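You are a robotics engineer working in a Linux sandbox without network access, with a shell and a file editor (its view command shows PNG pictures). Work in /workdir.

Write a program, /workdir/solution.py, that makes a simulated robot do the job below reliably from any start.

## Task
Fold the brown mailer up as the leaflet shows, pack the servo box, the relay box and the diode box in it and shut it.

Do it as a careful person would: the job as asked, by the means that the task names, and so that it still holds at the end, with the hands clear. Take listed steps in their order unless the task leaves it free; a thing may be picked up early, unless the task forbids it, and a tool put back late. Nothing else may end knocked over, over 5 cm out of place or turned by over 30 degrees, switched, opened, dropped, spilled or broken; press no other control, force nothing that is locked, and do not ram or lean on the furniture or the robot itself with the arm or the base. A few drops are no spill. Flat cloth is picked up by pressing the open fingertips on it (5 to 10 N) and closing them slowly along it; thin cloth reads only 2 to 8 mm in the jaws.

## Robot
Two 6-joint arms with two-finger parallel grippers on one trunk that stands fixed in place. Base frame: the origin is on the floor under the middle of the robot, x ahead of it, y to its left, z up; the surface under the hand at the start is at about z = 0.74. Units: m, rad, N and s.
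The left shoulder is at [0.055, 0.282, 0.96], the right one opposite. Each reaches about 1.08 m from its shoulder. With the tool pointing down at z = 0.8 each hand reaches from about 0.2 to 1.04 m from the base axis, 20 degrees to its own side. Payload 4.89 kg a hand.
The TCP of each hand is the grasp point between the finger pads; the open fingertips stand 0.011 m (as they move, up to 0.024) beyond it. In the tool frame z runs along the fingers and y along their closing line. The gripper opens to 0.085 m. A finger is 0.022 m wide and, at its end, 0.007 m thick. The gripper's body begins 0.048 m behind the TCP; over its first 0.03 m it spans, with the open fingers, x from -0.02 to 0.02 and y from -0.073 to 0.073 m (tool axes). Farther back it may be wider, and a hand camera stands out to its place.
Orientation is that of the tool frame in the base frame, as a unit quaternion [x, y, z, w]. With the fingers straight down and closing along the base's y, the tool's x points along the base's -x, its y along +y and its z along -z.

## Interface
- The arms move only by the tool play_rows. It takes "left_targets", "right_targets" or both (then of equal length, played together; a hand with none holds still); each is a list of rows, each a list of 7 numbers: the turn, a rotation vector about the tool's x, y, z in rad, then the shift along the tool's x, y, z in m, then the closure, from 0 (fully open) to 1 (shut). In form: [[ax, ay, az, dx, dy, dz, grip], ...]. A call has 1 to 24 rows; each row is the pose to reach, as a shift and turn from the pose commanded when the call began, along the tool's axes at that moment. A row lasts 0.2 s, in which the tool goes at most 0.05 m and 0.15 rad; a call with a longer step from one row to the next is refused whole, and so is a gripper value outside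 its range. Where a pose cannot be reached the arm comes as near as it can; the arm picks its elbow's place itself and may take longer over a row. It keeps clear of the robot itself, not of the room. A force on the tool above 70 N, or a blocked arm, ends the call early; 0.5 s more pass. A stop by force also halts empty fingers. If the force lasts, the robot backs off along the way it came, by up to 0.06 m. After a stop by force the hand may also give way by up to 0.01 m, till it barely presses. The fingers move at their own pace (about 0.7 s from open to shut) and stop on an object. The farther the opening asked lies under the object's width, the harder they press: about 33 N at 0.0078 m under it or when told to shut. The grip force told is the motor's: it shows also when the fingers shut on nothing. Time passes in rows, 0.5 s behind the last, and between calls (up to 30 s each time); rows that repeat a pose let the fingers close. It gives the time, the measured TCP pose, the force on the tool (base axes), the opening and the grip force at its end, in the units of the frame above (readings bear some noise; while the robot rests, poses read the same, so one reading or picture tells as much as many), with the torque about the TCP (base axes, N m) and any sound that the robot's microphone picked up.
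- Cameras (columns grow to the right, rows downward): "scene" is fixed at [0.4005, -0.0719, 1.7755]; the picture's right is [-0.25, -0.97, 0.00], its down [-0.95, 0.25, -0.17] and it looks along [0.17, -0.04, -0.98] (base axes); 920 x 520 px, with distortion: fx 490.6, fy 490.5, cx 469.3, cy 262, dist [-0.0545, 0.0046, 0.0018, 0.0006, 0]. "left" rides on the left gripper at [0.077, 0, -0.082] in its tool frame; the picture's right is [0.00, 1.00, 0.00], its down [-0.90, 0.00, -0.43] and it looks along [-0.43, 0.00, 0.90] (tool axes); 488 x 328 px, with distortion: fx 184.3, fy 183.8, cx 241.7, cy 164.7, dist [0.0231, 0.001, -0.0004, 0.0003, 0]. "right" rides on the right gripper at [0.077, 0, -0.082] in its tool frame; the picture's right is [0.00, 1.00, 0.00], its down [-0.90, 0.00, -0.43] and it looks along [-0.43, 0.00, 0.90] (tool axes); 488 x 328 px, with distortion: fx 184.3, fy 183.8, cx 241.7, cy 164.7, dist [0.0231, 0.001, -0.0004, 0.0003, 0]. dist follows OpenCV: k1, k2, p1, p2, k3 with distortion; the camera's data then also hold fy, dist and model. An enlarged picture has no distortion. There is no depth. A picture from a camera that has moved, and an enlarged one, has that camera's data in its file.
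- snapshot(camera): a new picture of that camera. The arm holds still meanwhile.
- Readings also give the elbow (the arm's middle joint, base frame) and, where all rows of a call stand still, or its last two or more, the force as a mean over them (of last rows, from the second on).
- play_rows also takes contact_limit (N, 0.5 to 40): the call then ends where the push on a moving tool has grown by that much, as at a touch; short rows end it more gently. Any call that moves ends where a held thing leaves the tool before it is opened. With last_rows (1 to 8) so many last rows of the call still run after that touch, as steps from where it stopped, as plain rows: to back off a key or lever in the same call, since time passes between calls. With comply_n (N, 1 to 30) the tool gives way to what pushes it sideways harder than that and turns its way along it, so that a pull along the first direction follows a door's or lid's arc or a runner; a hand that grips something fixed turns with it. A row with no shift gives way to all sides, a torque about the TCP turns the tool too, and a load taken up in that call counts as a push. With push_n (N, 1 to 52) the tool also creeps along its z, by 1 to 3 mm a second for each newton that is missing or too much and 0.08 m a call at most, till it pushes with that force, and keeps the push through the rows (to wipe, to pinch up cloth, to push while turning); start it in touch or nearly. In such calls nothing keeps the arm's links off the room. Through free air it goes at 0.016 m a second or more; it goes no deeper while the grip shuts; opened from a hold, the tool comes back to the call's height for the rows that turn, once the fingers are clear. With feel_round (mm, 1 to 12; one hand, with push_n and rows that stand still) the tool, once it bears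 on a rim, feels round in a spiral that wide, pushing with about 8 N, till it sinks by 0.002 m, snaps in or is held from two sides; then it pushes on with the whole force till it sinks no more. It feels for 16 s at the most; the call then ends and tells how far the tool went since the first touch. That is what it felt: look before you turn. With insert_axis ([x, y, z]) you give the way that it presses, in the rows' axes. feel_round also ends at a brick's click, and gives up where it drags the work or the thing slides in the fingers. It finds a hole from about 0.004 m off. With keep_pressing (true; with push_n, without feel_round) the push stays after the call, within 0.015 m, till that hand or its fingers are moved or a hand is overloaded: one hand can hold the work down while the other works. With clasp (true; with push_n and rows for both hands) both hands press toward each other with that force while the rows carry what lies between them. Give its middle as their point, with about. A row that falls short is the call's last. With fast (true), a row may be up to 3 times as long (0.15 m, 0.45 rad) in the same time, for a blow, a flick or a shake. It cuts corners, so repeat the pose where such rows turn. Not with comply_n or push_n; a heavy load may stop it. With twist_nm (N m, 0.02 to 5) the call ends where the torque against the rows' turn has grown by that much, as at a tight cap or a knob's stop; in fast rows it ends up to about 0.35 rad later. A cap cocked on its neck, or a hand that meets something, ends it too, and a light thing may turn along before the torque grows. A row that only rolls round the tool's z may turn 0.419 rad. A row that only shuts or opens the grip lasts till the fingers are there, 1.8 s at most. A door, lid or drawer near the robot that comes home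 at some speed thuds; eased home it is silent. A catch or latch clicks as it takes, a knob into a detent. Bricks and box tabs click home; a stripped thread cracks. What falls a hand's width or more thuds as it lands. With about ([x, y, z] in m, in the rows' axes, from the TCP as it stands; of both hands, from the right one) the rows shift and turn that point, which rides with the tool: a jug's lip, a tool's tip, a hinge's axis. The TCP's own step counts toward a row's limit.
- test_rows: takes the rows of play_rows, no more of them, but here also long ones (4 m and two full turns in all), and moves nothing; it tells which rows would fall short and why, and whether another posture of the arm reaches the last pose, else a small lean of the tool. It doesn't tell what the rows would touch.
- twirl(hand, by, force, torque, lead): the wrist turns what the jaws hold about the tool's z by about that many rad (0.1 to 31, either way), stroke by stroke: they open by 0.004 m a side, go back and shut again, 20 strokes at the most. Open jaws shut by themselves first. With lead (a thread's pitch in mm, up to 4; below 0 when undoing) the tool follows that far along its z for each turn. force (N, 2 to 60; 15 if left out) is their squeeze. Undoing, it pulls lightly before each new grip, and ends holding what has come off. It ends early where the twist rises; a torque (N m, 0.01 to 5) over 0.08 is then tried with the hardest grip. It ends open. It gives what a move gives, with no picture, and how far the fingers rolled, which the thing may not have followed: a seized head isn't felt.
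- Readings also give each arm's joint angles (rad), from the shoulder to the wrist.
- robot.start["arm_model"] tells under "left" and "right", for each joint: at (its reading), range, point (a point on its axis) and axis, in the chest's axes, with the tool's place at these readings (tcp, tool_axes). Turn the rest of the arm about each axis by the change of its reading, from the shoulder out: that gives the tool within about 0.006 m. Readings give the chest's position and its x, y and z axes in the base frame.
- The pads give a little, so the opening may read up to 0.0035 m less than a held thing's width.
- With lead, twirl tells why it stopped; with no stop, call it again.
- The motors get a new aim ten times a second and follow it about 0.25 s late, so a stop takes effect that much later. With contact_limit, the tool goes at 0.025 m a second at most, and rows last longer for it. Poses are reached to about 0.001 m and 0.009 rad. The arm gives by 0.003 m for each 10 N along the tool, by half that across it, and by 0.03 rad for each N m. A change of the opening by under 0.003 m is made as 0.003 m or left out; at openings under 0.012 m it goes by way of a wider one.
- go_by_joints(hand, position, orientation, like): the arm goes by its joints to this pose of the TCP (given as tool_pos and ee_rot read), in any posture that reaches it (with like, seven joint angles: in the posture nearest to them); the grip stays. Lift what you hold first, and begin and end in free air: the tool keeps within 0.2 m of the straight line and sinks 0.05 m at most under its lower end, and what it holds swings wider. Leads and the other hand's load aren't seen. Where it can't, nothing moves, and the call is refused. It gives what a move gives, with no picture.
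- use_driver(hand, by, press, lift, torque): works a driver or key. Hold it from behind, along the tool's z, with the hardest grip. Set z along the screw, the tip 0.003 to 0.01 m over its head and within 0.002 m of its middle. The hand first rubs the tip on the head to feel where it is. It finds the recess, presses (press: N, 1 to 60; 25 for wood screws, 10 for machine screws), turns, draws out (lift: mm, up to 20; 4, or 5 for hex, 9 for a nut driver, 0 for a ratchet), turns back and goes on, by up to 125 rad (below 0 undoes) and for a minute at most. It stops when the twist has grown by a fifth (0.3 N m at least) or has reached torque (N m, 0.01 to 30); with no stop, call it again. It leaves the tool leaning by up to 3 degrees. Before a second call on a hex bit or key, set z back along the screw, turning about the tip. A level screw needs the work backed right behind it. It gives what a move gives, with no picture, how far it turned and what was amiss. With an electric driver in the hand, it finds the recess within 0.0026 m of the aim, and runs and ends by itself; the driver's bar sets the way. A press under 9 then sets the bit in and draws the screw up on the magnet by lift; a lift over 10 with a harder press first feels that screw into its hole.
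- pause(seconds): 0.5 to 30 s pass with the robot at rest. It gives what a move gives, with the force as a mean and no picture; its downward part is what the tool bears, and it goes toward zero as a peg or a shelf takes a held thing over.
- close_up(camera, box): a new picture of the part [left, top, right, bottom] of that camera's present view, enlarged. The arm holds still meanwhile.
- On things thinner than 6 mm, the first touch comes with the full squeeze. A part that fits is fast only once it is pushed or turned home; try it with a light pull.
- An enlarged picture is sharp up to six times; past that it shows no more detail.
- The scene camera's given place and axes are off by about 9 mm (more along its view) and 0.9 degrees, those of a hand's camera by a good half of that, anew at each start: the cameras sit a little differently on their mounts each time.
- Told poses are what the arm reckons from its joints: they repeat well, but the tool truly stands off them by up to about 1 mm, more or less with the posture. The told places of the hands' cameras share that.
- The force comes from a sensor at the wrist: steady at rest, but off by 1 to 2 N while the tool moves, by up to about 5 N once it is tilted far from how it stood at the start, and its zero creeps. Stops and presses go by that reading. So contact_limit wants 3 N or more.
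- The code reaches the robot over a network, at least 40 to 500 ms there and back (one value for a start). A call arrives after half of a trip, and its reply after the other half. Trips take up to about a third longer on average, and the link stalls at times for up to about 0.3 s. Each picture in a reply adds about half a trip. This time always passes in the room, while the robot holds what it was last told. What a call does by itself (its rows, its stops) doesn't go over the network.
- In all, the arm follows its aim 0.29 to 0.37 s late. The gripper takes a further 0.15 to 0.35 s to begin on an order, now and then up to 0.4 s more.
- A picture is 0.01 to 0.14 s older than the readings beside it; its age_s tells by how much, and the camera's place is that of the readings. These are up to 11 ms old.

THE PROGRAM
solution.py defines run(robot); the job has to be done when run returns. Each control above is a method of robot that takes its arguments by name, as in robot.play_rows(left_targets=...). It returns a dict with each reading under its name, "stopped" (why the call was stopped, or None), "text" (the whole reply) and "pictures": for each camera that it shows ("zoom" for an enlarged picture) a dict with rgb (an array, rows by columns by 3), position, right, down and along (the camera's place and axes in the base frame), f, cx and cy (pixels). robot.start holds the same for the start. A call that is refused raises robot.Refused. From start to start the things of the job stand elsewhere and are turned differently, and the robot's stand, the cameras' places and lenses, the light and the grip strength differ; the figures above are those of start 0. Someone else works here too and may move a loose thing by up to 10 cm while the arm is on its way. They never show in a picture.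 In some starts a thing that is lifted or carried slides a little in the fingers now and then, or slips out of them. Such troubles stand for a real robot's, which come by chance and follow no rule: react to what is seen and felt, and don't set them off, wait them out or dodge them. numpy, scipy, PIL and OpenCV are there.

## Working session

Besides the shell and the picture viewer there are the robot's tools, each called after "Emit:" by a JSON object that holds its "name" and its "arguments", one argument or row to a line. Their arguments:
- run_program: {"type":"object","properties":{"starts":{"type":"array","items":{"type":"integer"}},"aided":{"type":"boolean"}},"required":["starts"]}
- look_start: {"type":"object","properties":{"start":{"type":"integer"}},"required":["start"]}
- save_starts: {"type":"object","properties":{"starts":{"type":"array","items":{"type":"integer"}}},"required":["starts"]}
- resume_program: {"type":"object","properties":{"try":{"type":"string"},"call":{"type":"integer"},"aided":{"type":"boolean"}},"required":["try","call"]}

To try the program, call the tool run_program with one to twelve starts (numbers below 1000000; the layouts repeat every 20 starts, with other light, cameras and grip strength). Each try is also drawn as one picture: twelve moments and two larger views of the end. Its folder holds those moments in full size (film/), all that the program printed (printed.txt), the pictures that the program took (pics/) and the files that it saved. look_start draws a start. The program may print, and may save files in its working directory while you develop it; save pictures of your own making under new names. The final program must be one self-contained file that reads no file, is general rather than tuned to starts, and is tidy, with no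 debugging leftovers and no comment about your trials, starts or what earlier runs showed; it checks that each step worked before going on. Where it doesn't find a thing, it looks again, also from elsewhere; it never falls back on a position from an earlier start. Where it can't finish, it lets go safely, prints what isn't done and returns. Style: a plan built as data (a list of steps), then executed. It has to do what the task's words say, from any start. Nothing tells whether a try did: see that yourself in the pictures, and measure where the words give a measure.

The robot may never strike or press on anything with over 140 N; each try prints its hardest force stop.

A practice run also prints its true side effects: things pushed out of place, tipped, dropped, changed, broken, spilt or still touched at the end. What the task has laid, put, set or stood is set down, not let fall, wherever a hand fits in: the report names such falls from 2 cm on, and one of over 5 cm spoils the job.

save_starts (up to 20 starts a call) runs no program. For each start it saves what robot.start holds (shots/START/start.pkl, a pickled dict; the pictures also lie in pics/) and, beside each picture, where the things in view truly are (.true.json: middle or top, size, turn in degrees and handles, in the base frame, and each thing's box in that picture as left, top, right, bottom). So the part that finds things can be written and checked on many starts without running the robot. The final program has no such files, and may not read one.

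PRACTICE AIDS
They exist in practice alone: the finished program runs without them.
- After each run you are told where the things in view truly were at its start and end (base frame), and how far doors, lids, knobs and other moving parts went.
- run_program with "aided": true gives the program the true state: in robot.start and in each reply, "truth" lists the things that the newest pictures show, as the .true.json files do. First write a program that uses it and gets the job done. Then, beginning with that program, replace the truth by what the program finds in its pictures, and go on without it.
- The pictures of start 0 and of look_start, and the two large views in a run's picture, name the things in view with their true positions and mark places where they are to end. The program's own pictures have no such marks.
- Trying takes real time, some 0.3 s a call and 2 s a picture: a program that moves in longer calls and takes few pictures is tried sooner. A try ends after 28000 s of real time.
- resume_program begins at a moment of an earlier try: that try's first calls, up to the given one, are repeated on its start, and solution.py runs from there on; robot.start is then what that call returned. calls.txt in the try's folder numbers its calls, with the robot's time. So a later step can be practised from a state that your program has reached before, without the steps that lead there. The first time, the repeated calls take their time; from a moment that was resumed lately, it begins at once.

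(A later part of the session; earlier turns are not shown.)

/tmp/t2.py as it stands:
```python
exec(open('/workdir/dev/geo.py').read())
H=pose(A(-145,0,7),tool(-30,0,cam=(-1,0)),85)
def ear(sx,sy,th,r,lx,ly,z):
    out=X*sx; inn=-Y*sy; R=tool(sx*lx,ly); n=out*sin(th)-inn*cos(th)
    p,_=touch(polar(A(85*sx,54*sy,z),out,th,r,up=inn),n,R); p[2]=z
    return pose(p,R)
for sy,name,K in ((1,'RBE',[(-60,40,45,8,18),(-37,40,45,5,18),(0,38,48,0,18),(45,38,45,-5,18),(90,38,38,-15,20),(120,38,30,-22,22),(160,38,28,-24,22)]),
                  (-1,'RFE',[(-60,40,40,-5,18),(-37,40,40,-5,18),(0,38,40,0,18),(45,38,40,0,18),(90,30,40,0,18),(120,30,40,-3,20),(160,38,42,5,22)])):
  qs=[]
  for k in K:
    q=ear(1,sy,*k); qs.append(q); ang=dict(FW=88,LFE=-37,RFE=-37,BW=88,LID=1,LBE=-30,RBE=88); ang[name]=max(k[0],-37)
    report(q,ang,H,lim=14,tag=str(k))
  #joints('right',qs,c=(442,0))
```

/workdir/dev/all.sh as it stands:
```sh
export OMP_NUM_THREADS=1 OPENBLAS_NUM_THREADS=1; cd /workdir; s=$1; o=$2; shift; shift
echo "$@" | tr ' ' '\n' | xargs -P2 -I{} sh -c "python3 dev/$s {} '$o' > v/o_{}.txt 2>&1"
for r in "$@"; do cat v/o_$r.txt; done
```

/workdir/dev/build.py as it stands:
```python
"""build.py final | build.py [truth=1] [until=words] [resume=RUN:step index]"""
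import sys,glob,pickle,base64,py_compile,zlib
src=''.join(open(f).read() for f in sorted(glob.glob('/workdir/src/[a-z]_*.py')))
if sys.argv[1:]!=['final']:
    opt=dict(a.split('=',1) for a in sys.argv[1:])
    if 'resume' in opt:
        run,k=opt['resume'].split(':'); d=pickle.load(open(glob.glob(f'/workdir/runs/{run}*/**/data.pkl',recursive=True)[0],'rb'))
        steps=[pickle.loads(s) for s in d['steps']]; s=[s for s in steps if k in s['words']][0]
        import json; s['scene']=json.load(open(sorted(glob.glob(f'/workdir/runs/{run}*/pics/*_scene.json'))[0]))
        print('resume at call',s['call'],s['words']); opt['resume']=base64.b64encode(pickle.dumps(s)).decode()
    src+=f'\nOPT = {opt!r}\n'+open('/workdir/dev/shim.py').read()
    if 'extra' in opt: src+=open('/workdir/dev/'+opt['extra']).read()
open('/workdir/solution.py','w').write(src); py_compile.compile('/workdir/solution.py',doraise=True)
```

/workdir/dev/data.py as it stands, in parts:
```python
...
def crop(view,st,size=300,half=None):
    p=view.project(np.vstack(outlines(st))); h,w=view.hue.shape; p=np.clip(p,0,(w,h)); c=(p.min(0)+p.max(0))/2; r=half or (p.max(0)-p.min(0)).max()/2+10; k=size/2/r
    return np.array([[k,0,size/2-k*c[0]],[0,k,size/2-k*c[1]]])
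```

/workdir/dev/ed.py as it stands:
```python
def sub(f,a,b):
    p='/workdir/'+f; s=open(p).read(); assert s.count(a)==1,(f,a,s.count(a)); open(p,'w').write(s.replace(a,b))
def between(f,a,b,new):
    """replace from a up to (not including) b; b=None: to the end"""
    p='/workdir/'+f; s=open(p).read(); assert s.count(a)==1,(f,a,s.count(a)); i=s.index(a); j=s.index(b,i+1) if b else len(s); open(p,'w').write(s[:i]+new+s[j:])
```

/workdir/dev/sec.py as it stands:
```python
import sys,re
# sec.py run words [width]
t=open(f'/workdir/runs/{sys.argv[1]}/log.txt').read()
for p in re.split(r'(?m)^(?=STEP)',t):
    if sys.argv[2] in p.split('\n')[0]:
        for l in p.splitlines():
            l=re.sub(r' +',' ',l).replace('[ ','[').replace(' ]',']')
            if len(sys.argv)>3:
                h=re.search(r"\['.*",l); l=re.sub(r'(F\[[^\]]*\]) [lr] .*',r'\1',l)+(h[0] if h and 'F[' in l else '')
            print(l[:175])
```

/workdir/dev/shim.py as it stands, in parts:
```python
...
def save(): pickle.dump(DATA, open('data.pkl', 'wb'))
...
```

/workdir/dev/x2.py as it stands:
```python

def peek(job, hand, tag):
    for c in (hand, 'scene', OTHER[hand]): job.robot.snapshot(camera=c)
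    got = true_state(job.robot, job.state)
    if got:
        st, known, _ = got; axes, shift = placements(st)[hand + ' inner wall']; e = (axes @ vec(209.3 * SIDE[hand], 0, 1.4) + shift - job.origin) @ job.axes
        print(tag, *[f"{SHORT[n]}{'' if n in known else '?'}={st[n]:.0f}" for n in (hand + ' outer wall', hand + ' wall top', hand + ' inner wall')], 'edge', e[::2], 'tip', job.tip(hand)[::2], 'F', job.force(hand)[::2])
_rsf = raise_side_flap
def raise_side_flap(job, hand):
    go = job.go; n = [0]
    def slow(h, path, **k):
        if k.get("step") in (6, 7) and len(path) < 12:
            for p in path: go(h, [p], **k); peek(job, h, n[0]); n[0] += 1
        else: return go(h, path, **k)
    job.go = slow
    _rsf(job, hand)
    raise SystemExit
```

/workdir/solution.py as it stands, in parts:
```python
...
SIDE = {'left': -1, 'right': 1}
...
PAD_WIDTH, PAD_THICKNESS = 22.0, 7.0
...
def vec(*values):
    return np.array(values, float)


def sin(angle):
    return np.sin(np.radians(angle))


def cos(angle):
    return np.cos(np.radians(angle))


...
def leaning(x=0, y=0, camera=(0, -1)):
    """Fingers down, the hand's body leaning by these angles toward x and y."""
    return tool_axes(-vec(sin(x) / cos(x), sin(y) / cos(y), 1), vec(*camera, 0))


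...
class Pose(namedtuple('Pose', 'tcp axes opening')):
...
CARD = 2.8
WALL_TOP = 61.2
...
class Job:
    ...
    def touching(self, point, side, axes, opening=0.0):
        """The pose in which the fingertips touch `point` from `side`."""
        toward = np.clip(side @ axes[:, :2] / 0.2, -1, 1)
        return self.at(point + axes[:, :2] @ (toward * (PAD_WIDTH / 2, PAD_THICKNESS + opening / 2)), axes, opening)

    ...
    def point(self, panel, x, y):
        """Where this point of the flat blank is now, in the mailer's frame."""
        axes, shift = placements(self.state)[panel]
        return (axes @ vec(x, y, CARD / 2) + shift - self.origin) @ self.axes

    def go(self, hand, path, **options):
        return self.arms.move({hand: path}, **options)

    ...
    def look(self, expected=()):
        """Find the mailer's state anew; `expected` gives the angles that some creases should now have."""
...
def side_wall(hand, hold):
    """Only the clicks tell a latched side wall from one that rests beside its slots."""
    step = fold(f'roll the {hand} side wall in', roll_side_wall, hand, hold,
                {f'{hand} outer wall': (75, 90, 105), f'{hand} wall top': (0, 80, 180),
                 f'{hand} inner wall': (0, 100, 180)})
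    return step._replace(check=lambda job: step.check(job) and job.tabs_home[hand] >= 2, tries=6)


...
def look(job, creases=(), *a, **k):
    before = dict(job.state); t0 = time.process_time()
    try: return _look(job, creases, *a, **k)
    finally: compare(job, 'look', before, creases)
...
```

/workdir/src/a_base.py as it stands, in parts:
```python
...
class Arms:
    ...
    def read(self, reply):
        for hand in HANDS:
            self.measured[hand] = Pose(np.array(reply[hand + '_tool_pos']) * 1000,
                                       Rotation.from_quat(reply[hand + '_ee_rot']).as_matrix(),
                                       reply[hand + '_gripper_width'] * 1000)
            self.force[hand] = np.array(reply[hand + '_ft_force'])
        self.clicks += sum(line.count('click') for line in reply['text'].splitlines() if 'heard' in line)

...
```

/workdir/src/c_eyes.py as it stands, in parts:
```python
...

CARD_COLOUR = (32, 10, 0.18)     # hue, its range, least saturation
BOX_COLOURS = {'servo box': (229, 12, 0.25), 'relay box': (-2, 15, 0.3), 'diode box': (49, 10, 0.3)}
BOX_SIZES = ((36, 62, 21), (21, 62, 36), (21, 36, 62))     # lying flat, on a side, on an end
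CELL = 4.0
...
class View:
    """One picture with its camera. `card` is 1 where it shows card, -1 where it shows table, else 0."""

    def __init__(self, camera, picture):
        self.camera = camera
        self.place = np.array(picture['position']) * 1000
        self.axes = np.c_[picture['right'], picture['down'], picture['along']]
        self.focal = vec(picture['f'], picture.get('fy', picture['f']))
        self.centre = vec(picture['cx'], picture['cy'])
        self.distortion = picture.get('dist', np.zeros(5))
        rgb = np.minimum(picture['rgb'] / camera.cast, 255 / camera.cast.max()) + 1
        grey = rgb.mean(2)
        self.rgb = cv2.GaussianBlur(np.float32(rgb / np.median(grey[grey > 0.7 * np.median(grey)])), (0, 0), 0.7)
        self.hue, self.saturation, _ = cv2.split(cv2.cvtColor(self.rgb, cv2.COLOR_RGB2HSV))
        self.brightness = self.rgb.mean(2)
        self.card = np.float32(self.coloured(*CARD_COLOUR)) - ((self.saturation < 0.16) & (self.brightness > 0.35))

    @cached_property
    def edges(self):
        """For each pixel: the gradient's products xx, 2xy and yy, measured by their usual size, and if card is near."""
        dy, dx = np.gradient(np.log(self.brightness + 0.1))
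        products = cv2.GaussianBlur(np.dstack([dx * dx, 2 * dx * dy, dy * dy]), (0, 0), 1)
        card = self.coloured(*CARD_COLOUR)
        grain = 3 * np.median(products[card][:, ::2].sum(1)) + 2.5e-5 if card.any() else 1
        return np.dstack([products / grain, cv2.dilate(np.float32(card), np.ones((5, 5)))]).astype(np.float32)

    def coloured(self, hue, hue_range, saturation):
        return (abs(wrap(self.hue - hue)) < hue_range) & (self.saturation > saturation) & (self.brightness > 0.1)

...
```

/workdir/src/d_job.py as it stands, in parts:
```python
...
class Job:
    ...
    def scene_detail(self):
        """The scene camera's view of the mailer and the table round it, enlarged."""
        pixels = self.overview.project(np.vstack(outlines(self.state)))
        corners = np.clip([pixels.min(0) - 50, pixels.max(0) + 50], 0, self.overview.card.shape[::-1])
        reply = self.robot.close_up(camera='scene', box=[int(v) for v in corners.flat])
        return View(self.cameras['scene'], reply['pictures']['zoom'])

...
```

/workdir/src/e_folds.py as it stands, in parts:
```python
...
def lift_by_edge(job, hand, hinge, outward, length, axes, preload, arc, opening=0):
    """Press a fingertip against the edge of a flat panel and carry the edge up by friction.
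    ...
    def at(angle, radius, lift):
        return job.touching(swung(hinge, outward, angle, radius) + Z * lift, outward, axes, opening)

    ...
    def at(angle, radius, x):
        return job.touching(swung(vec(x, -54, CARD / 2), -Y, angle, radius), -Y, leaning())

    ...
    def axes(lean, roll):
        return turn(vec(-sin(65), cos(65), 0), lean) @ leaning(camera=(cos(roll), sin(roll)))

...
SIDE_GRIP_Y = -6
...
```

Emit:
{"name": "resume_program", "arguments": {
  "try": "052_start33",
  "call": 233,
  "aided": true
}}

```text
start 33: the program ran to its end; ended at 474 s after 64 calls; force stops 0; side effects: mailer right roll is still touched; mailer right inner is still touched; picture: runs/059_start33/film.png
truly, at the start (base frame, m): brown mailer middle [0.629, -0.019, 0.741], turned 64.0 degrees; servo box middle [0.608, 0.172, 0.75], turned -138.0 degrees; brown mailer inside top [0.625, -0.018, 0.743], turned 64.0 degrees; relay box middle [0.642, -0.252, 0.75], turned 63.0 degrees; diode box middle [0.747, -0.285, 0.75], turned 119.0 degrees; brown mailer right lid wing middle [0.524, 0.141, 0.741], turned to 0.0 degrees (shut 90.0, open 0.0); brown mailer right back ear middle [0.603, 0.114, 0.741], turned to 0.0 degrees (shut 90.0, open 0.0); brown mailer right inner wall middle [0.709, 0.144, 0.741], turned to 0.0 degrees (shut 90.0, open 0.0); brown mailer right wall top middle [0.695, 0.115, 0.741], turned to 0.0 degrees (shut 90.0, open 0.0); brown mailer lid middle [0.481, 0.053, 0.741], turned to -0.0 degrees (shut 90.0, open 0.0); brown mailer right outer wall middle [0.68, 0.086, 0.741], turned to -0.0 degrees (shut 90.0, open 0.0); brown mailer tuck flap middle [0.411, 0.087, 0.741], turned to -0.0 degrees (shut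 90.0, open 0.0); brown mailer back wall middle [0.554, 0.017, 0.741], turned to -0.0 degrees (shut 90.0, open 0.0); brown mailer left front ear middle [0.654, -0.153, 0.741], turned to -0.0 degrees (shut 90.0, open 0.0); brown mailer right front ear middle [0.75, 0.042, 0.741], turned to -0.0 degrees (shut 90.0, open 0.0); brown mailer left inner wall middle [0.548, -0.182, 0.741], turned to 0.0 degrees (shut 90.0, open 0.0)
truly, at the end (base frame, m): brown mailer middle [0.457, -0.031, 0.742], turned -90.0 degrees; servo box middle [0.498, -0.576, 0.75], turned -89.0 degrees; brown mailer inside top [0.461, -0.031, 0.743], turned -90.0 degrees; relay box middle [0.472, -0.408, 0.75], turned 91.0 degrees; diode box middle [0.416, -0.503, 0.75], turned 90.0 degrees; brown mailer right wall top middle [0.457, -0.181, 0.741], turned to -0.5 degrees (shut 90.0, open 0.0); brown mailer right outer wall middle [0.457, -0.148, 0.742], turned to -0.2 degrees (shut 90.0, open 0.0); brown mailer right inner wall middle [0.457, -0.213, 0.741], turned to 0.8 degrees (shut 90.0, open 0.0); brown mailer right front ear middle [0.428, -0.118, 0.769], turned to 86.0 degrees (shut 90.0, open 0.0); brown mailer left front ear middle [0.427, 0.055, 0.768], turned to 86.8 degrees (shut 90.0, open 0.0); brown mailer right back ear middle [0.494, -0.117, 0.774], turned to 86.1 degrees (shut 90.0, open 0.0); brown mailer left back ear middle [0.493, 0.057, 0.773], turned to 84.2 degrees (shut 90.0, open 0.0); brown mailer front wall middle [0.404, -0.031, 0.77], turned to 91.8 degrees (shut 90.0, open 0.0); brown mailer left lid wing middle [0.53, 0.067, 0.851], turned to 6.1 degrees (shut 90.0, open 0.0); brown mailer lid middle [0.533, -0.031, 0.85], turned to 1.0 degrees (shut 90.0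, open 0.0); brown mailer back wall middle [0.517, -0.031, 0.77], turned to 77.9 degrees (shut 90.0, open 0.0)
truly, parts that move: brown mailer right lid wing turns from 90 (shut) to 0 (open) degrees: 0 at the start, 0 to 0.1 on the way, 0.1 at the end; brown mailer right back ear turns from 90 (shut) to 0 (open) degrees: 0 at the start, 0 to 86.1 on the way, 86.1 at the end; brown mailer right inner wall turns from 90 (shut) to 0 (open) degrees: 0 at the start, 0 to 0.9 on the way, 0.8 at the end; brown mailer right wall top turns from 90 (shut) to 0 (open) degrees: 0 at the start, -0.8 to 0 on the way, -0.5 at the end; brown mailer lid turns from 90 (shut) to 0 (open) degrees: -0 at the start, -0 to 1 on the way, 1 at the end; brown mailer right outer wall turns from 90 (shut) to 0 (open) degrees: -0 at the start, -0.2 to 5.2 on the way, -0.2 at the end; brown mailer tuck flap turns from 90 (shut) to 0 (open) degrees: -0 at the start, -0 to -0 on the way, -0 at the end; brown mailer back wall turns from 90 (shut) to 0 (open) degrees: -0 at the start, -0 to 90.4 on the way, 77.9 at the end
0 LOW=0 LWT=43 LIW=1 edge [-191.7   44.6] tip [-215.9   16.1] F [ 0.4 -0.3]
1 LOW=0 LWT=43 LIW=1 edge [-191.7   44.6] tip [-210.3   13.9] F [ 0.3 -1.2]
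2 LOW=0 LWT=43 LIW=1 edge [-191.7   44.6] tip [-184.1   11.1] F [-0.  -1.3]
3 LOW=-0 LWT=54 LIW=4 edge [-179.7   54.2] tip [-172.3   14.2] F [-9.7 12.8]
4 LOW=-0 LWT=62 LIW=8 edge [-168.5   59.6] tip [-166.6   18.9] F [-16.9  28.7]
5 LOW=6 LWT=66 LIW=4 edge [-160.    68.8] tip [-162.7   26.3] F [-0.9 -0.5]
6 LOW=10 LWT=70 LIW=5 edge [-151.    74.2] tip [-156.8   44.5] F [-1.5 -0.6]
7 LOW=16 LWT=88 LIW=7 edge [-122.2   76.6] tip [-143.6   57.4] F [-2.9  0. ]
8 LOW=21 LWT=95 LIW=9 edge [-106.5   74.2] tip [-125.1   64.2] F [-0.7  0. ]
9 LOW=6 LWT=53 LIW=2 edge [-175.4   63.1] tip [-105.    67.9] F [0.3 0. ]
10 LOW=6 LWT=53 LIW=2 edge [-175.4   63.1] tip [-85.4  88.8] F [0.1 0. ]
11 LOW=6 LWT=0 LIW=2 edge [-207.5   16.9] tip [-72.3  85.1] F [-0.   0.2]
12 LOW=6 LWT?=0 LIW?=0 edge [-207.7   15.3] tip [-58.   76.1] F [-0.   0.2]
13 LOW?=0 LWT?=0 LIW?=0 edge [-208.5    2. ] tip [-49.1  66. ] F [ 0.1 -0.2]
 t 473
(457.9,-29.9,-90.3) FW=92 BW=91 LFE=87 LBE=-32 RFE=86 RBE=86
```

```bash
cd /workdir && python3 - <<'E'
import sys; sys.path.insert(0,'dev')
from ed import *
sub('src/c_eyes.py',"CARD_COLOUR = (32, 10, 0.18)     # hue, its range, least saturation\n","CARD_COLOUR = (32, 10, 0.18)     # hue, its range, least saturation\nGLARING_CARD_COLOUR = (35, 12, 0.1)\n")
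sub('src/c_eyes.py',"        self.card = np.float32(self.coloured(*CARD_COLOUR)) - ((self.saturation < 0.16) & (self.brightness > 0.35))\n",
"""        self.card = np.select([self.coloured(*CARD_COLOUR), self.coloured(*GLARING_CARD_COLOUR),
                               (self.saturation < 0.16) & (self.brightness > 0.35)], [1, 0.3, -1]).astype(np.float32)
""")
sub('src/c_eyes.py',"        card = self.coloured(*CARD_COLOUR)\n","        card = self.coloured(*GLARING_CARD_COLOUR)\n")
sub('src/c_eyes.py','`card` is 1 where it shows card, -1 where it shows table, else 0.','`card` runs from 1 where it shows card to -1 where it shows table.')
E
nproc; time sh dev/all.sh t2.py off=0 052_start35 052_start28 052_start31 052_start34 052_start36 052_start38 047_start21 047_start23 047_start26 047_start30 2>&1 | grep -v "^[0-9]* [LR]OW" | cut -c1-150
```

```text
2
7 BW+LBE+RBE 0.2,-1.4,-0.2 LBE=13(-26)
8 BW+LBE+RBE 0.2,-1.4,-0.2 LBE=11(-27)
052_start35 mean [ 0.08 -1.31 -0.18] std [0.12 0.18 0.06] max [0.24 1.58 0.25] 2.3s
6 BW+LBE+RBE -1.1,-0.7,0.1 LBE=-38(-32)
11 LBE+BW -1.2,-0.4,0.2 LBE?=86(-32)
052_start28 mean [-1.24 -0.6   0.11] std [0.2  0.42 0.08] max [1.71 1.36 0.22] 3.0s
11 LBE+BW -1.2,-0.5,0.3 LBE?=85(-23)
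052_start31 mean [-1.36 -0.78  0.19] std [0.29 0.22 0.11] max [1.89 1.24 0.34] 3.0s
3 BW+FW -0.5,-0.4,-0.1 FW=107(90)
11 LBE+BW -0.3,0.1,-0.1 LBE?=87(-30)
052_start34 mean [-0.34 -0.16 -0.01] std [0.23 0.36 0.09] max [0.64 0.78 0.18] 3.1s
11 LBE+BW 0.2,0.2,-0.0 LBE?=84(-27)
052_start36 mean [-0.08 -0.14 -0.09] std [0.18 0.16 0.05] max [0.44 0.41 0.19] 3.1s
11 LBE+BW 0.2,0.3,0.1 LBE?=82(-26)
052_start38 mean [-0.01  0.21  0.01] std [0.4  0.2  0.18] max [0.74 0.44 0.41] 2.5s
6 BW+LBE+RBE 0.8,-0.8,-0.3 LBE=-14(-26)
11 LBE+BW 0.3,-0.4,-0.0 LBE?=86(-26)
19 LID+TF 0.2,-0.9,-0.4 TF?=54(1)
26 LID+TF 0.4,-0.3,-0.1 TF=84(88)
047_start21 mean [ 0.41 -0.61 -0.21] std [0.21 0.31 0.13] max [0.91 1.03 0.48] 1.9s
11 LBE+BW -1.4,-0.7,0.2 LBE?=83(-31)
18 LID+TF -0.9,-0.7,-0.0 TF?=53(1)
25 LID+TF -1.4,-1.0,0.4 TF=83(88)
047_start23 mean [-1.31 -0.79  0.06] std [0.29 0.28 0.18] max [1.85 1.39 0.42] 2.0s
6 BW+LBE+RBE 0.0,-1.0,-0.2 LBE=11(-24)
11 LBE+BW -0.0,-0.7,-0.0 LBE?=83(-24)
21 LID+TF -0.4,-1.0,-0.4 TF?=52(1)
047_start26 mean [ 0.01 -0.81 -0.25] std [0.3  0.26 0.14] max [0.63 1.18 0.68] 2.2s
11 LBE+BW -1.6,-0.3,0.3 LBE?=84(-32)
20 LID+TF -1.6,0.0,-0.0 TF?=51(1)
26 LID+TF -1.2,-0.4,0.3 TF=85(90)
047_start30 mean [-1.56 -0.29  0.25] std [0.28 0.44 0.15] max [2.   1.15 0.67] 2.3s
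real	4m47.487s
user	9m6.018s
sys	0m2.323s
```

```bash
cd /workdir && python3 - <<'E'
import sys; sys.path.insert(0,'dev')
from ed import *
between('src/e_folds.py',"SIDE_GRIP_Y = -6\n","    job.go(hand, [astride(50, 45, 45, 0), astride(51, 30, 45, 0)",'''SIDE_GRIP_Y = -6


def under_flap(job, hand, x, z, lean, opening=0):
    """The fingertips' inner corner at (x, z) beside the tray, the hand leaning outward."""
    s = SIDE[hand]
    return job.touching(vec(s * x, 0, z), X * s, leaning(lean * s, 0, (s, 0)), opening)


def raise_flat_flap(job, hand):
    """Lift the side flap by its two tabs, get the fingers under it and push it upright.

    The very corners of the fingertips would soon slip off, so each in turn takes a lower hold on the lifted edge.
    """
    s = SIDE[hand]
    upright, opening, span = leaning(-4 * s, 0, (s, 0)), 50, 32
    lift_by_edge(job, hand, vec(88 * s, 0, CARD / 2), X * s, 124.5, upright, 5.5, ((0, 0), (8, 0.7), (12, 0.7)),
                 opening)
    lifted = job.arms.aim[hand]
    corner = lifted.tip - lifted.axes[:, 0] * PAD_WIDTH / 2

    def stepped(*steps):
        """The front and the back fingertip, each moved outward and downward by so much."""
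        front, back = (job.axes @ vec(out * s, y, -down) for y, (out, down) in zip((-span, span), steps))
        swing = Rotation.align_vectors([back - front], [job.axes @ Y])[0].as_matrix()
        return Pose(corner + (front + back) / 2 + swing @ (lifted.tcp - corner), swing @ lifted.axes, opening)

    on, off, off_low, on_low = (0, 0), (3.5, 0), (3.5, 9), (0, 9)
    job.go(hand, [stepped(on, back) for back in (off, off, off_low, off_low, on_low)]
           + [stepped(front, on_low) for front in (off, off, off_low, off_low, on_low)])
    job.go(hand, [under_flap(job, hand, *place) for place in (
        (205, 18.5, 15, opening), (201, 20, 35, opening), (186, 30, 35, opening), (172, 48, 35, 25), (155, 68, 28),
        (135, 83, 15), (114, 91, 5), (92, 94, 0))], step=7)


def raise_curled_flap(job, hand):
    """A curled flap only curls further when it is pushed: pinch it up, then push on its outer wall."""
    s = SIDE[hand]

    def pinching(wall, slope, opening=0, reach=45):
        x, z = 58.4 * vec(cos(wall), sin(wall)) + reach * vec(cos(slope), sin(slope))
        return job.at((s * (88 + x), 0, z), leaning((90 - slope) * s), opening)

    wall, *curl = (job.state[f'{hand} {panel}'] for panel in ('outer wall', 'wall top', 'inner wall'))
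    start, top, rest = (wall, np.clip(wall + sum(curl), 42, 90)), (90, 100), (50, 90)
    if wall < 30:
        job.go(hand, [pinching(*start, 40, 130), pinching(*start, 40)], free=True)
        job.go(hand, [pinching(*start)] * 4)
        job.go(hand, [pinching(*angles) for angles in (*np.linspace(start, top, 12), *np.linspace(top, rest, 6))])
        job.go(hand, [pinching(*rest, 30)] * 3 + [pinching(*rest, 30, 100)], free=True)
    job.go(hand, [under_flap(job, hand, 190, 130, 20), under_flap(job, hand, 190, 20, 30)], free=True)
    job.go(hand, [under_flap(job, hand, *place) for place in (
        (150, 18, 30), (127, 24, 30), (108, 40, 20), (91, 46, 5), (90, 70, 0))], step=7)


def roll_side_wall(job, hand):
    """Roll the side flap in over the ears, and squeeze and press it until both its tabs click into the floor."""
    s = SIDE[hand]

    def behind(x, z, roll):
        return job.at((s * x, SIDE_GRIP_Y, z), leaning(0, -8, (s * cos(roll), -sin(roll))))

    def astride(x, z, opening, lean=8):
        """The inner fingertip at (x, z), the outer one beyond the wall."""
        return job.at((s * (x + opening / 2 * cos(lean)), SIDE_GRIP_Y, z + opening / 2 * sin(lean)),
                      leaning(-lean * s, -8), opening)

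    x, _, z = job.point(f'{hand} inner wall', 209 * s, 0)
    if x * s < 85 and z < WALL_TOP:
        job.go(hand, [astride(50, 120, 45, 0), astride(50, 66, 45, 0)], free=True)
    else:
        (raise_flat_flap if z < 28 else raise_curled_flap)(job, hand)
        job.go(hand, [behind(85, 92, 0), behind(70, 88, 30), behind(57, 77, 70), behind(49, 66, 90)], step=7)
        job.go(hand, [astride(49, 66, 15, 0), astride(49, 66, 30, 0), astride(50, 66, 45, 0)], step=5)
''')
E
python3 dev/build.py x=1 "resume=052_start33:roll the left" "until=crease the tuck flap"; cat >> solution.py <<'E'

_rsw = roll_side_wall
def _first(job, hand, done=[]):
    if not done: done.append(1); job.look({f'{hand} outer wall': 90, f'{hand} wall top': 80, f'{hand} inner wall': 100})
    _rsw(job, hand)
roll_side_wall = _first
PLAN = [side_wall('left', 'side flap') if s.words.startswith('roll the left') else s for s in PLAN]
E
```

```text
resume at call 214 roll the left side wall in
```

Emit:
{"name": "resume_program", "arguments": {
  "try": "052_start33",
  "call": 233,
  "aided": true
}}

```text
start 33: the program ran to its end; ended at 782 s after 186 calls; force stops 0; side effects: none; picture: runs/060_start33/film.png
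truly, at the start (base frame, m): brown mailer middle [0.629, -0.019, 0.741], turned 64.0 degrees; servo box middle [0.608, 0.172, 0.75], turned -138.0 degrees; brown mailer inside top [0.625, -0.018, 0.743], turned 64.0 degrees; relay box middle [0.642, -0.252, 0.75], turned 63.0 degrees; diode box middle [0.747, -0.285, 0.75], turned 119.0 degrees; brown mailer right lid wing middle [0.524, 0.141, 0.741], turned to 0.0 degrees (shut 90.0, open 0.0); brown mailer right back ear middle [0.603, 0.114, 0.741], turned to 0.0 degrees (shut 90.0, open 0.0); brown mailer right inner wall middle [0.709, 0.144, 0.741], turned to 0.0 degrees (shut 90.0, open 0.0); brown mailer right wall top middle [0.695, 0.115, 0.741], turned to 0.0 degrees (shut 90.0, open 0.0); brown mailer lid middle [0.481, 0.053, 0.741], turned to -0.0 degrees (shut 90.0, open 0.0); brown mailer right outer wall middle [0.68, 0.086, 0.741], turned to -0.0 degrees (shut 90.0, open 0.0); brown mailer tuck flap middle [0.411, 0.087, 0.741], turned to -0.0 degrees (shut 90.0, open 0.0); brown mailer back wall middle [0.554, 0.017, 0.741], turned to -0.0 degrees (shut 90.0, open 0.0); brown mailer left front ear middle [0.654, -0.153, 0.741], turned to -0.0 degrees (shut 90.0, open 0.0); brown mailer right front ear middle [0.75, 0.042, 0.741], turned to -0.0 degrees (shut 90.0, open 0.0); brown mailer left inner wall middle [0.548, -0.182, 0.741], turned to 0.0 degrees (shut 90.0, open 0.0)
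truly, at the end (base frame, m): brown mailer middle [0.524, -0.226, 0.741], turned -105.0 degrees; brown mailer inside top [0.528, -0.227, 0.743], turned -105.0 degrees; relay box middle [0.463, -0.45, 0.75], turned 75.0 degrees; diode box middle [0.416, -0.503, 0.75], turned 90.0 degrees; brown mailer right lid wing middle [0.559, -0.337, 0.852], turned to 0.8 degrees (shut 90.0, open 0.0); brown mailer right front ear middle [0.471, -0.302, 0.77], turned to 85.0 degrees (shut 90.0, open 0.0); brown mailer right back ear middle [0.533, -0.318, 0.771], turned to 85.1 degrees (shut 90.0, open 0.0); brown mailer right outer wall middle [0.494, -0.339, 0.744], turned to 4.1 degrees (shut 90.0, open 0.0); brown mailer right wall top middle [0.485, -0.37, 0.746], turned to 1.1 degrees (shut 90.0, open 0.0); brown mailer right inner wall middle [0.477, -0.401, 0.749], turned to 0.9 degrees (shut 90.0, open 0.0); brown mailer lid middle [0.584, -0.242, 0.852], turned to -0.1 degrees (shut 90.0, open 0.0); brown mailer tuck flap middle [0.59, -0.243, 0.929], turned to 0.8 degrees (shut 90.0, open 0.0); brown mailer front wall middle [0.47, -0.212, 0.77], turned to 87.5 degrees (shut 90.0, open 0.0); brown mailer back wall middle [0.578, -0.24, 0.771], turned to 85.6 degrees (shut 90.0, open 0.0); brown mailer left inner wall middle [0.548, -0.132, 0.812], turned to 34.4 degrees (shut 90.0, open 0.0); brown mailer left wall top middle [0.555, -0.109, 0.792], turned to 54.9 degrees (shut 90.0, open 0.0)
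truly, parts that move: brown mailer right lid wing turns from 90 (shut) to 0 (open) degrees: 0 at the start, 0 to 1.1 on the way, 0.8 at the end; brown mailer right back ear turns from 90 (shut) to 0 (open) degrees: 0 at the start, 0 to 86.1 on the way, 85.1 at the end; brown mailer right inner wall turns from 90 (shut) to 0 (open) degrees: 0 at the start, 0 to 1.4 on the way, 0.9 at the end; brown mailer right wall top turns from 90 (shut) to 0 (open) degrees: 0 at the start, -1 to 3.5 on the way, 1.1 at the end; brown mailer lid turns from 90 (shut) to 0 (open) degrees: -0 at the start, -0.3 to 0.3 on the way, -0.1 at the end; brown mailer right outer wall turns from 90 (shut) to 0 (open) degrees: -0 at the start, -0.2 to 13.4 on the way, 4.1 at the end; brown mailer tuck flap turns from 90 (shut) to 0 (open) degrees: -0 at the start, -0 to 1.3 on the way, 0.8 at the end; brown mailer back wall turns from 90 (shut) to 0 (open) degrees: -0 at the start, -0 to 90.4 on the way, 85.6 at the end
FAILED 19 roll the left side wall in call 396
roll the left side wall in x6 t 782
(523.0,-226.9,-105.1) FW=88 BW=86 LFE=87 LBE=-32 LOW=54 LWT=55 LIW=34 RFE=85 RBE=85
```

```bash
cd /workdir && cat runs/060_start33/printed.txt | cut -c1-160; python3 dev/sec.py 060_start33 "roll the left side wall" s | cut -c1-135 | head -64; grep LOOK runs/060_start33/log.txt | tail -7 | cut -c1-170
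```

```text
FAILED 19 roll the left side wall in call 396
roll the left side wall in x6 t 782
(523.0,-226.9,-105.1) FW=88 BW=86 LFE=87 LBE=-32 LOW=54 LWT=55 LIW=34 RFE=85 RBE=85
STEP 19 call 214 t 422 roll the left side wall in
 TRY 1
 LOOK 217 look (457.0,-30.9,-90.0) FW=92 BW=90 LFE=87 LBE?=-32 RFE=86 RBE=86 | err -1.4,0.3,0.1 LOW-4 LWT+47 RFE-5
 218 432 l* [-179.2 3.6 26.8] w40.0 F[0.2 1.2 -1.6]
 219 434 l* [-176.7 0.4 28.3] w3.2 F[3.6 1.4 1.1]
 220 438 l* [-124.9 0.5 90.6] w2.8 F[0.3 0.2 0.1]
 221 440 l* [-125.5 0.4 145.2] w30.0 F[0.5 0.5 0.2]
 222 444 l* [-198.9 -0.5 14.7] w0.0 F[0.4 0.8 -1.]
 223 450 l* [-101.3 0.5 70.3] w0.0 F[-0.8 0.3 0.1]
 224 454 l* [-58.1 -6. 70.2] w0.0 F[-31.7 -3.3 13.5]
 225 456 l* [-75.3 -6.3 68.] w44.4 F[-12. -0.6 7.]
 226 460 l* [-79.9 -6.1 31.6] w36.0 F[-15. -1.7 11.2]
 227 461 l* [-85.6 -5.9 27.6] w18.4 F[-0.2 0.7 3.5]
 228 463 l* [-86.7 -6.1 27.] w14.4 F[0. 0.8 4.5]
 229 464 l* [-84.3 -5.8 25.4] w10.0 F[-1. -0.4 6.6]
 230 466 l* [-84.1 -5.5 24.1] w8.8 F[-5.7 -3.7 27.2]
 231 468 l* [-85.8 -6. 27.4] w30.8 F[-0.2 -0.9 7.7]
 232 469 l* [-86.4 -5.8 99.8] w30.8 F[0.5 0.2 -0.5]
 233 471 l* [-164.7 -50. 170.9] w85.2 F[0. 0.5 -0.7]
 LOOK 236 look (468.0,-73.4,-92.5) FW=90 BW=85 LFE?=87 LBE?=-32 LOW=53 LWT=44 LIW=3 RFE=86 RBE=86 tilt 1 | err -0.9,-0.8,-0.1 LWT+21 LI
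 TRY 2
 237 479 r* [100. -8.1 53.5] w85.2 F[0.6 -1.1 0.9]
 238 480 r* [144.3 -0.4 11.5] w85.2 F[0.9 -1.4 1.8]
 239 482 r* [144. 2. 5.7] w86.0 F[-2.3 -0.3 20.8]
 240 483 l* [-165.3 -49.6 169.4] w85.2 F[-0.1 0.1 -0.7]
 LOOK 243 look (472.0,-69.7,-90.4) FW=90 BW=85 LFE?=87 LBE?=-32 LOW=51 LWT=44 LIW=3 RFE=86 RBE=86 | err -1.8,0.1,0.3 LWT+22 LIW-25 RFE-
 244 486 r* [148.6 -9.2 57.1] w85.2 F[1. -1.4 0.9]
 245 488 r* [145.5 -0.3 11.8] w85.2 F[0.7 -1.2 1.1]
 246 490 r* [145.3 0.4 7.1] w85.6 F[-0.8 -5.3 22.3]
 247 491 l* [-165.2 -49.9 170.] w85.2 F[-0.1 -0.1 -0.8]
 LOOK 250 look (472.0,-69.7,-90.4) FW=90 BW=85 LFE?=87 LBE?=-32 LOW=51 LWT=44 LIW=3 RFE=86 RBE=86 | err -1.9,0.0,0.3 LWT+22 LIW-25 RFE-
 251 495 l* [-200. 0. 14.5] w0.0 F[0.1 0.7 -0.9]
 252 501 l* [-100.6 -0.3 70.7] w0.0 F[-0.2 0.3 -0.1]
 253 505 l* [-55.5 -6.4 69.2] w0.0 F[-24.5 -3.3 11.1]
 254 507 l* [-73.6 -6.4 67.8] w44.8 F[-8.6 -1.5 4.5]
 255 511 l* [-75.8 -6. 33.6] w43.6 F[-1.1 -0.1 11.5]
 256 512 l* [-84.1 -5.9 33.9] w21.6 F[-2.1 -0.1 18.4]
 257 514 l* [-86.4 -6.1 27.2] w15.2 F[0.1 0.9 4.6]
 258 515 l* [-83.3 -6. 26.5] w9.6 F[-0.4 0.1 8.6]
 259 517 l* [-81.6 -6. 25.9] w9.2 F[-1.4 -2.7 27.]
 260 518 l* [-88.5 -6.2 27.4] w28.8 F[-13. 0.1 10.8]
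 261 520 l* [-86.2 -6.5 100.4] w31.2 F[0.2 0.5 -0.4]
 262 522 l* [-164.9 -50. 169.4] w85.2 F[0.3 0.5 -1.]
 LOOK 265 look (484.0,-104.1,-92.5) FW=89 BW=83 LFE?=87 LBE?=-32 LOW=54 LWT=46 LIW=8 RFE=86 RBE=86 | err -1.4,-0.5,0.0 FW+4 LWT+27 LIW-
 TRY 3
 266 530 r* [110.4 -7.2 56.8] w85.2 F[0.6 -1. 0.7]
 STOP 266 stopped in row 2 (right hand): the held thing left the tool;
 267 531 r* [110.9 -7.9 67.2] w85.2 F[0.8 -0.7 0.7]
 268 532 r* [145.2 -0.2 11.7] w85.2 F[0.8 -1.7 1.6]
 269 534 r* [144.9 0.6 7.] w85.6 F[-1.6 -5.1 23.1]
 270 535 l* [-164.8 -50.1 169.6] w85.2 F[-0.2 0.3 -1.1]
 LOOK 273 look (484.9,-102.4,-91.7) FW=89 BW=83 LFE?=87 LBE?=-32 LOW=51 LWT=46 LIW=8 RFE=86 RBE=86 | err -1.4,-0.1,0.1 LWT+27 LIW-30
 274 540 l* [-199.4 0.7 14.4] w0.0 F[0.2 0.7 -1.4]
 275 545 l* [-101.9 0.4 71.3] w0.0 F[-0.6 0.3 0.2]
 276 549 l* [-57.1 -3.9 71.6] w0.0 F[-25.7 -0.5 12.6]
 277 552 l* [-74.1 -4.5 69.7] w45.6 F[-7.9 2.7 4.8]
 278 555 l* [-75.5 -4.5 34.] w44.8 F[0.7 0.4 8.2]
 279 557 l* [-82.8 -4.8 34.] w30.0 F[5. 0. 13.]
 280 558 l* [-83.1 -4.7 33.9] w29.6 F[5.5 -0.5 14.5]
 281 559 l* [-81.7 -4.9 34.2] w29.6 F[-1. -0.6 21.8]
 282 561 l* [-80.6 -4.4 33.2] w30.4 F[-1.1 -4.7 39.1]
 283 563 l* [-84.2 -4.5 32.1] w37.6 F[0.6 1.4 14.1]
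 284 565 l* [-83.2 -4.8 33.2] w30.4 F[4.5 1.4 9.8]
 285 566 l* [-85.3 -4.8 33.] w29.2 F[4.7 0.2 12.6]
  LOOK 298 look (498.0,-133.8,-94.8) FW=86 BW=84 LFE?=87 LBE?=-32 LOW=54 LWT=52 LIW=10 RFE=85 RBE=85  | err -1.6,-0.6,0.0 FW+7 LWT+34 LIW-36
  LOOK 306 look (498.0,-133.0,-95.0) FW=86 BW=84 LFE?=87 LBE?=-32 LOW=53 LWT=52 LIW=10 RFE=85 RBE=85  | err -1.4,-0.2,0.2 FW+6 LWT+33 LIW-36
  LOOK 321 look (507.3,-167.6,-98.3) FW=85 BW=80 LFE?=87 LBE?=-32 LOW=55 LWT=52 LIW=10 RFE=85 RBE=85  | err -1.5,-0.3,0.1 FW+7 LWT+34 LIW-38
  LOOK 328 look (506.6,-166.7,-98.1) FW=85 BW=80 LFE?=87 LBE?=-32 LOW=53 LWT=52 LIW=10 RFE=85 RBE=85  | err -1.3,0.0,0.1 FW+7 LWT+34 LIW-38
  LOOK 358 look (515.1,-196.0,-101.4) FW=88 BW=84 LFE?=87 LBE?=-32 LOW=54 LWT=53 LIW=26 RFE=85 RBE=85  | err -1.4,0.4,0.2 FW+5 LWT+22 LIW-26
  LOOK 366 look (515.0,-195.3,-101.3) FW=88 BW=84 LFE?=87 LBE?=-32 LOW=54 LWT=53 LIW=26 RFE=85 RBE=85  | err -1.4,0.4,0.0 FW+4 LWT+22 LIW-26
  LOOK 396 look (523.0,-226.9,-105.1) FW=88 BW=86 LFE?=87 LBE?=-32 LOW=54 LWT=55 LIW=34 RFE=85 RBE=85  | err -1.5,0.4,0.0 FW+4 LWT+30 LIW-36
```

```bash
cd /workdir && python3 - <<'E'
t=open('dev/x2.py').read(); t=t[:t.index('_rsf =')]+'''
_rsw = roll_side_wall
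def roll_side_wall(job, hand):
    job.state.update({hand + ' outer wall': 0, hand + ' wall top': 43, hand + ' inner wall': 1})
    go = job.go; n = [0]
    def slow(h, path, **k):
        if k.get('step') == 7:
            for p in path:
                go(h, [p], **k)
                if n[0] > 1: job.scene_detail(); peek(job, h, n[0])
                n[0] += 1
        elif k.get('step') == 5: raise SystemExit
        else: return go(h, path, **k)
    job.go = slow
    _rsw(job, hand)
PLAN = [side_wall('left', 'side flap') if s.words.startswith('roll the left') else s for s in PLAN]
'''
open('dev/x3.py','w').write(t)
E
python3 dev/build.py x=1 "resume=052_start33:roll the left" extra=x3.py
```

```text
resume at call 214 roll the left side wall in
```

Emit:
{"name": "resume_program", "arguments": {
  "try": "052_start33",
  "call": 233,
  "aided": true
}}

```text
start 33: the program ran to its end; ended at 534 s after 129 calls; force stops 1, the hardest at 72 N; side effects: mailer right side is still touched; mailer left side is still touched; picture: runs/061_start33/film.png
truly, at the start (base frame, m): brown mailer middle [0.629, -0.019, 0.741], turned 64.0 degrees; servo box middle [0.608, 0.172, 0.75], turned -138.0 degrees; brown mailer inside top [0.625, -0.018, 0.743], turned 64.0 degrees; relay box middle [0.642, -0.252, 0.75], turned 63.0 degrees; diode box middle [0.747, -0.285, 0.75], turned 119.0 degrees; brown mailer right lid wing middle [0.524, 0.141, 0.741], turned to 0.0 degrees (shut 90.0, open 0.0); brown mailer right back ear middle [0.603, 0.114, 0.741], turned to 0.0 degrees (shut 90.0, open 0.0); brown mailer right inner wall middle [0.709, 0.144, 0.741], turned to 0.0 degrees (shut 90.0, open 0.0); brown mailer right wall top middle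 [0.695, 0.115, 0.741], turned to 0.0 degrees (shut 90.0, open 0.0); brown mailer lid middle [0.481, 0.053, 0.741], turned to -0.0 degrees (shut 90.0, open 0.0); brown mailer right outer wall middle [0.68, 0.086, 0.741], turned to -0.0 degrees (shut 90.0, open 0.0); brown mailer tuck flap middle [0.411, 0.087, 0.741], turned to -0.0 degrees (shut 90.0, open 0.0); brown mailer back wall middle [0.554, 0.017, 0.741], turned to -0.0 degrees (shut 90.0, open 0.0); brown mailer left front ear middle [0.654, -0.153, 0.741], turned to -0.0 degrees (shut 90.0, open 0.0); brown mailer right front ear middle [0.75, 0.042, 0.741], turned to -0.0 degrees (shut 90.0, open 0.0); brown mailer left inner wall middle [0.548, -0.182, 0.741], turned to 0.0 degrees (shut 90.0, open 0.0)
truly, at the end (base frame, m): brown mailer middle [0.481, -0.1, 0.762], turned -94.0 degrees; servo box middle [0.498, -0.576, 0.75], turned -89.0 degrees; brown mailer inside top [0.485, -0.1, 0.763], turned -94.0 degrees; diode box middle [0.416, -0.503, 0.75], turned 90.0 degrees; brown mailer right outer wall middle [0.472, -0.214, 0.741], turned to 13.3 degrees (shut 90.0, open 0.0); brown mailer right wall top middle [0.47, -0.247, 0.741], turned to 1.6 degrees (shut 90.0, open 0.0); brown mailer left wall top middle [0.486, -0.032, 0.84], turned to 42.8 degrees (shut 90.0, open 0.0); brown mailer left outer wall middle [0.487, -0.022, 0.81], turned to 92.0 degrees (shut 90.0, open 0.0); brown mailer right front ear middle [0.443, -0.188, 0.769], turned to 85.5 degrees (shut 90.0, open 0.0); brown mailer left front ear middle [0.441, -0.041, 0.803], turned to 155.5 degrees (shut 90.0, open 0.0); brown mailer right back ear middle [0.508, -0.193, 0.771], turned to 85.5 degrees (shut 90.0, open 0.0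); brown mailer right inner wall middle [0.467, -0.278, 0.743], turned to 0.7 degrees (shut 90.0, open 0.0); brown mailer left inner wall middle [0.484, -0.06, 0.856], turned to 2.5 degrees (shut 90.0, open 0.0); brown mailer left back ear middle [0.521, -0.033, 0.809], turned to 105.3 degrees (shut 90.0, open 0.0); brown mailer front wall middle [0.426, -0.102, 0.79], turned to 89.3 degrees (shut 90.0, open 0.0); brown mailer left lid wing middle [0.554, -0.035, 0.892], turned to 0.4 degrees (shut 90.0, open 0.0)
truly, parts that move: brown mailer right lid wing turns from 90 (shut) to 0 (open) degrees: 0 at the start, 0 to 0.6 on the way, 0.6 at the end; brown mailer right back ear turns from 90 (shut) to 0 (open) degrees: 0 at the start, 0 to 86.1 on the way, 85.5 at the end; brown mailer right inner wall turns from 90 (shut) to 0 (open) degrees: 0 at the start, 0 to 1.9 on the way, 0.7 at the end; brown mailer right wall top turns from 90 (shut) to 0 (open) degrees: 0 at the start, -1 to 5.4 on the way, 1.6 at the end; brown mailer lid turns from 90 (shut) to 0 (open) degrees: -0 at the start, -0 to 0.7 on the way, 0.7 at the end; brown mailer right outer wall turns from 90 (shut) to 0 (open) degrees: -0 at the start, -0 to 20.8 on the way, 13.3 at the end; brown mailer tuck flap turns from 90 (shut) to 0 (open) degrees: -0 at the start, -0 to 1.3 on the way, 1.3 at the end; brown mailer back wall turns from 90 (shut) to 0 (open) degrees: -0 at the start, -0 to 90.4 on the way, 83.3 at the end
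2 LOW=63 LWT=40 LIW=1 edge [-98.2 114.4] tip [-118.8   35.6] F [-0.8 -0.9]
3 LOW=80 LWT=40 LIW=1 edge [-64.1 112.6] tip [-102.8   44.3] F [-1.1  0. ]
4 LOW=74 LWT=40 LIW=1 edge [-75.6 114.4] tip [-101.5   70. ] F [-0.8  0.3]
5 LOW=83 LWT=40 LIW=1 edge [-57.4 111.3] tip [-85.9  91.7] F [-2.   0.5]
6 LOW=91 LWT=40 LIW=1 edge [-41.3 106.3] tip [-76.   90.8] F [-19.8  10.8]
7 LOW=92 LWT=40 LIW=1 edge [-30.7 105.6] tip [-69.1  86.4] F [-45.7  28.1]
Trouble in "roll the left side wall in": stopped in row 3 (left hand): the force on the tool passed its limit at 72 N (the readings are from after the stop); the commanded pose is now the measured one
8 LOW=52 LWT=43 LIW=3 edge [-116.8  109.5] tip [-159.4   12.2] F [-0.  -1.4]
9 LOW=52 LWT=43 LIW=3 edge [-116.8  109.5] tip [-135.8   18.8] F [ 0.1 -1.3]
10 LOW=61 LWT=43 LIW=3 edge [-98.8 112.8] tip [-118.    36.3] F [-1.1 -1. ]
2 LOW=61 LWT=43 LIW=3 edge [-98.8 112.8] tip [-118.    36.3] F [-1.1 -1. ]
11 LOW=82 LWT=43 LIW=3 edge [-57.7 109. ] tip [-101.9   45.5] F [-1.7 -0.1]
3 LOW=82 LWT=43 LIW=3 edge [-57.7 109. ] tip [-101.9   45.5] F [-1.7 -0.1]
12 LOW=75 LWT=43 LIW=3 edge [-71.1 112.2] tip [-101.   70.] F [-0.2 -0.1]
4 LOW=75 LWT=43 LIW=3 edge [-71.1 112.2] tip [-101.   70.] F [-0.2 -0.1]
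13 LOW=84 LWT=43 LIW=3 edge [-53.  108.3] tip [-85.4  92.3] F [-1.3 -0.1]
5 LOW=84 LWT=43 LIW=3 edge [-53.  108.3] tip [-85.4  92.3] F [-1.3 -0.1]
14 LOW=91 LWT=43 LIW=2 edge [-37.5 103.2] tip [-75.7  92.2] F [-20.5  11.3]
6 LOW=91 LWT=43 LIW=2 edge [-37.5 103.2] tip [-75.7  92.2] F [-20.5  11.3]
15 LOW=92 LWT=43 LIW=2 edge [-26.8 102.6] tip [-68.7  86.6] F [-41.7  25.2]
7 LOW=92 LWT=43 LIW=2 edge [-26.8 102.6] tip [-68.7  86.6] F [-41.7  25.2]
16 LOW=92 LWT=43 LIW=2 edge [ -8.7 102.6] tip [-58.2  70.4] F [-30.7  14.6]
8 LOW=92 LWT=43 LIW=2 edge [ -8.5 102.6] tip [-58.2  70.4] F [-30.7  14.6]
 t 531
(469.1,-65.9,-90.8) FW=90 BW=83 LFE=87 LBE=-32 LOW=52 LWT=42 RFE=86 RBE=86
```

```bash
cd /workdir && python3 - <<'E'
import glob,numpy as np
from PIL import Image
d=sorted(glob.glob('runs/061_*'))[0]
z=sorted(glob.glob(d+'/pics/*zoom*.png')); r=sorted(glob.glob(d+'/pics/*_right.png'))[1:]
print(len(z),len(r))
ims=[np.array(Image.open(f).convert('RGB').resize((480,400))) for f in z[2:6]]
ims2=[np.array(Image.open(f).convert('RGB').crop((144,160,344,327)).resize((480,400))) for f in r[-5:-1]]
Image.fromarray(np.vstack([np.hstack(ims),np.hstack(ims2)])).save('v/m.png')
E
```

```text
24 24
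```

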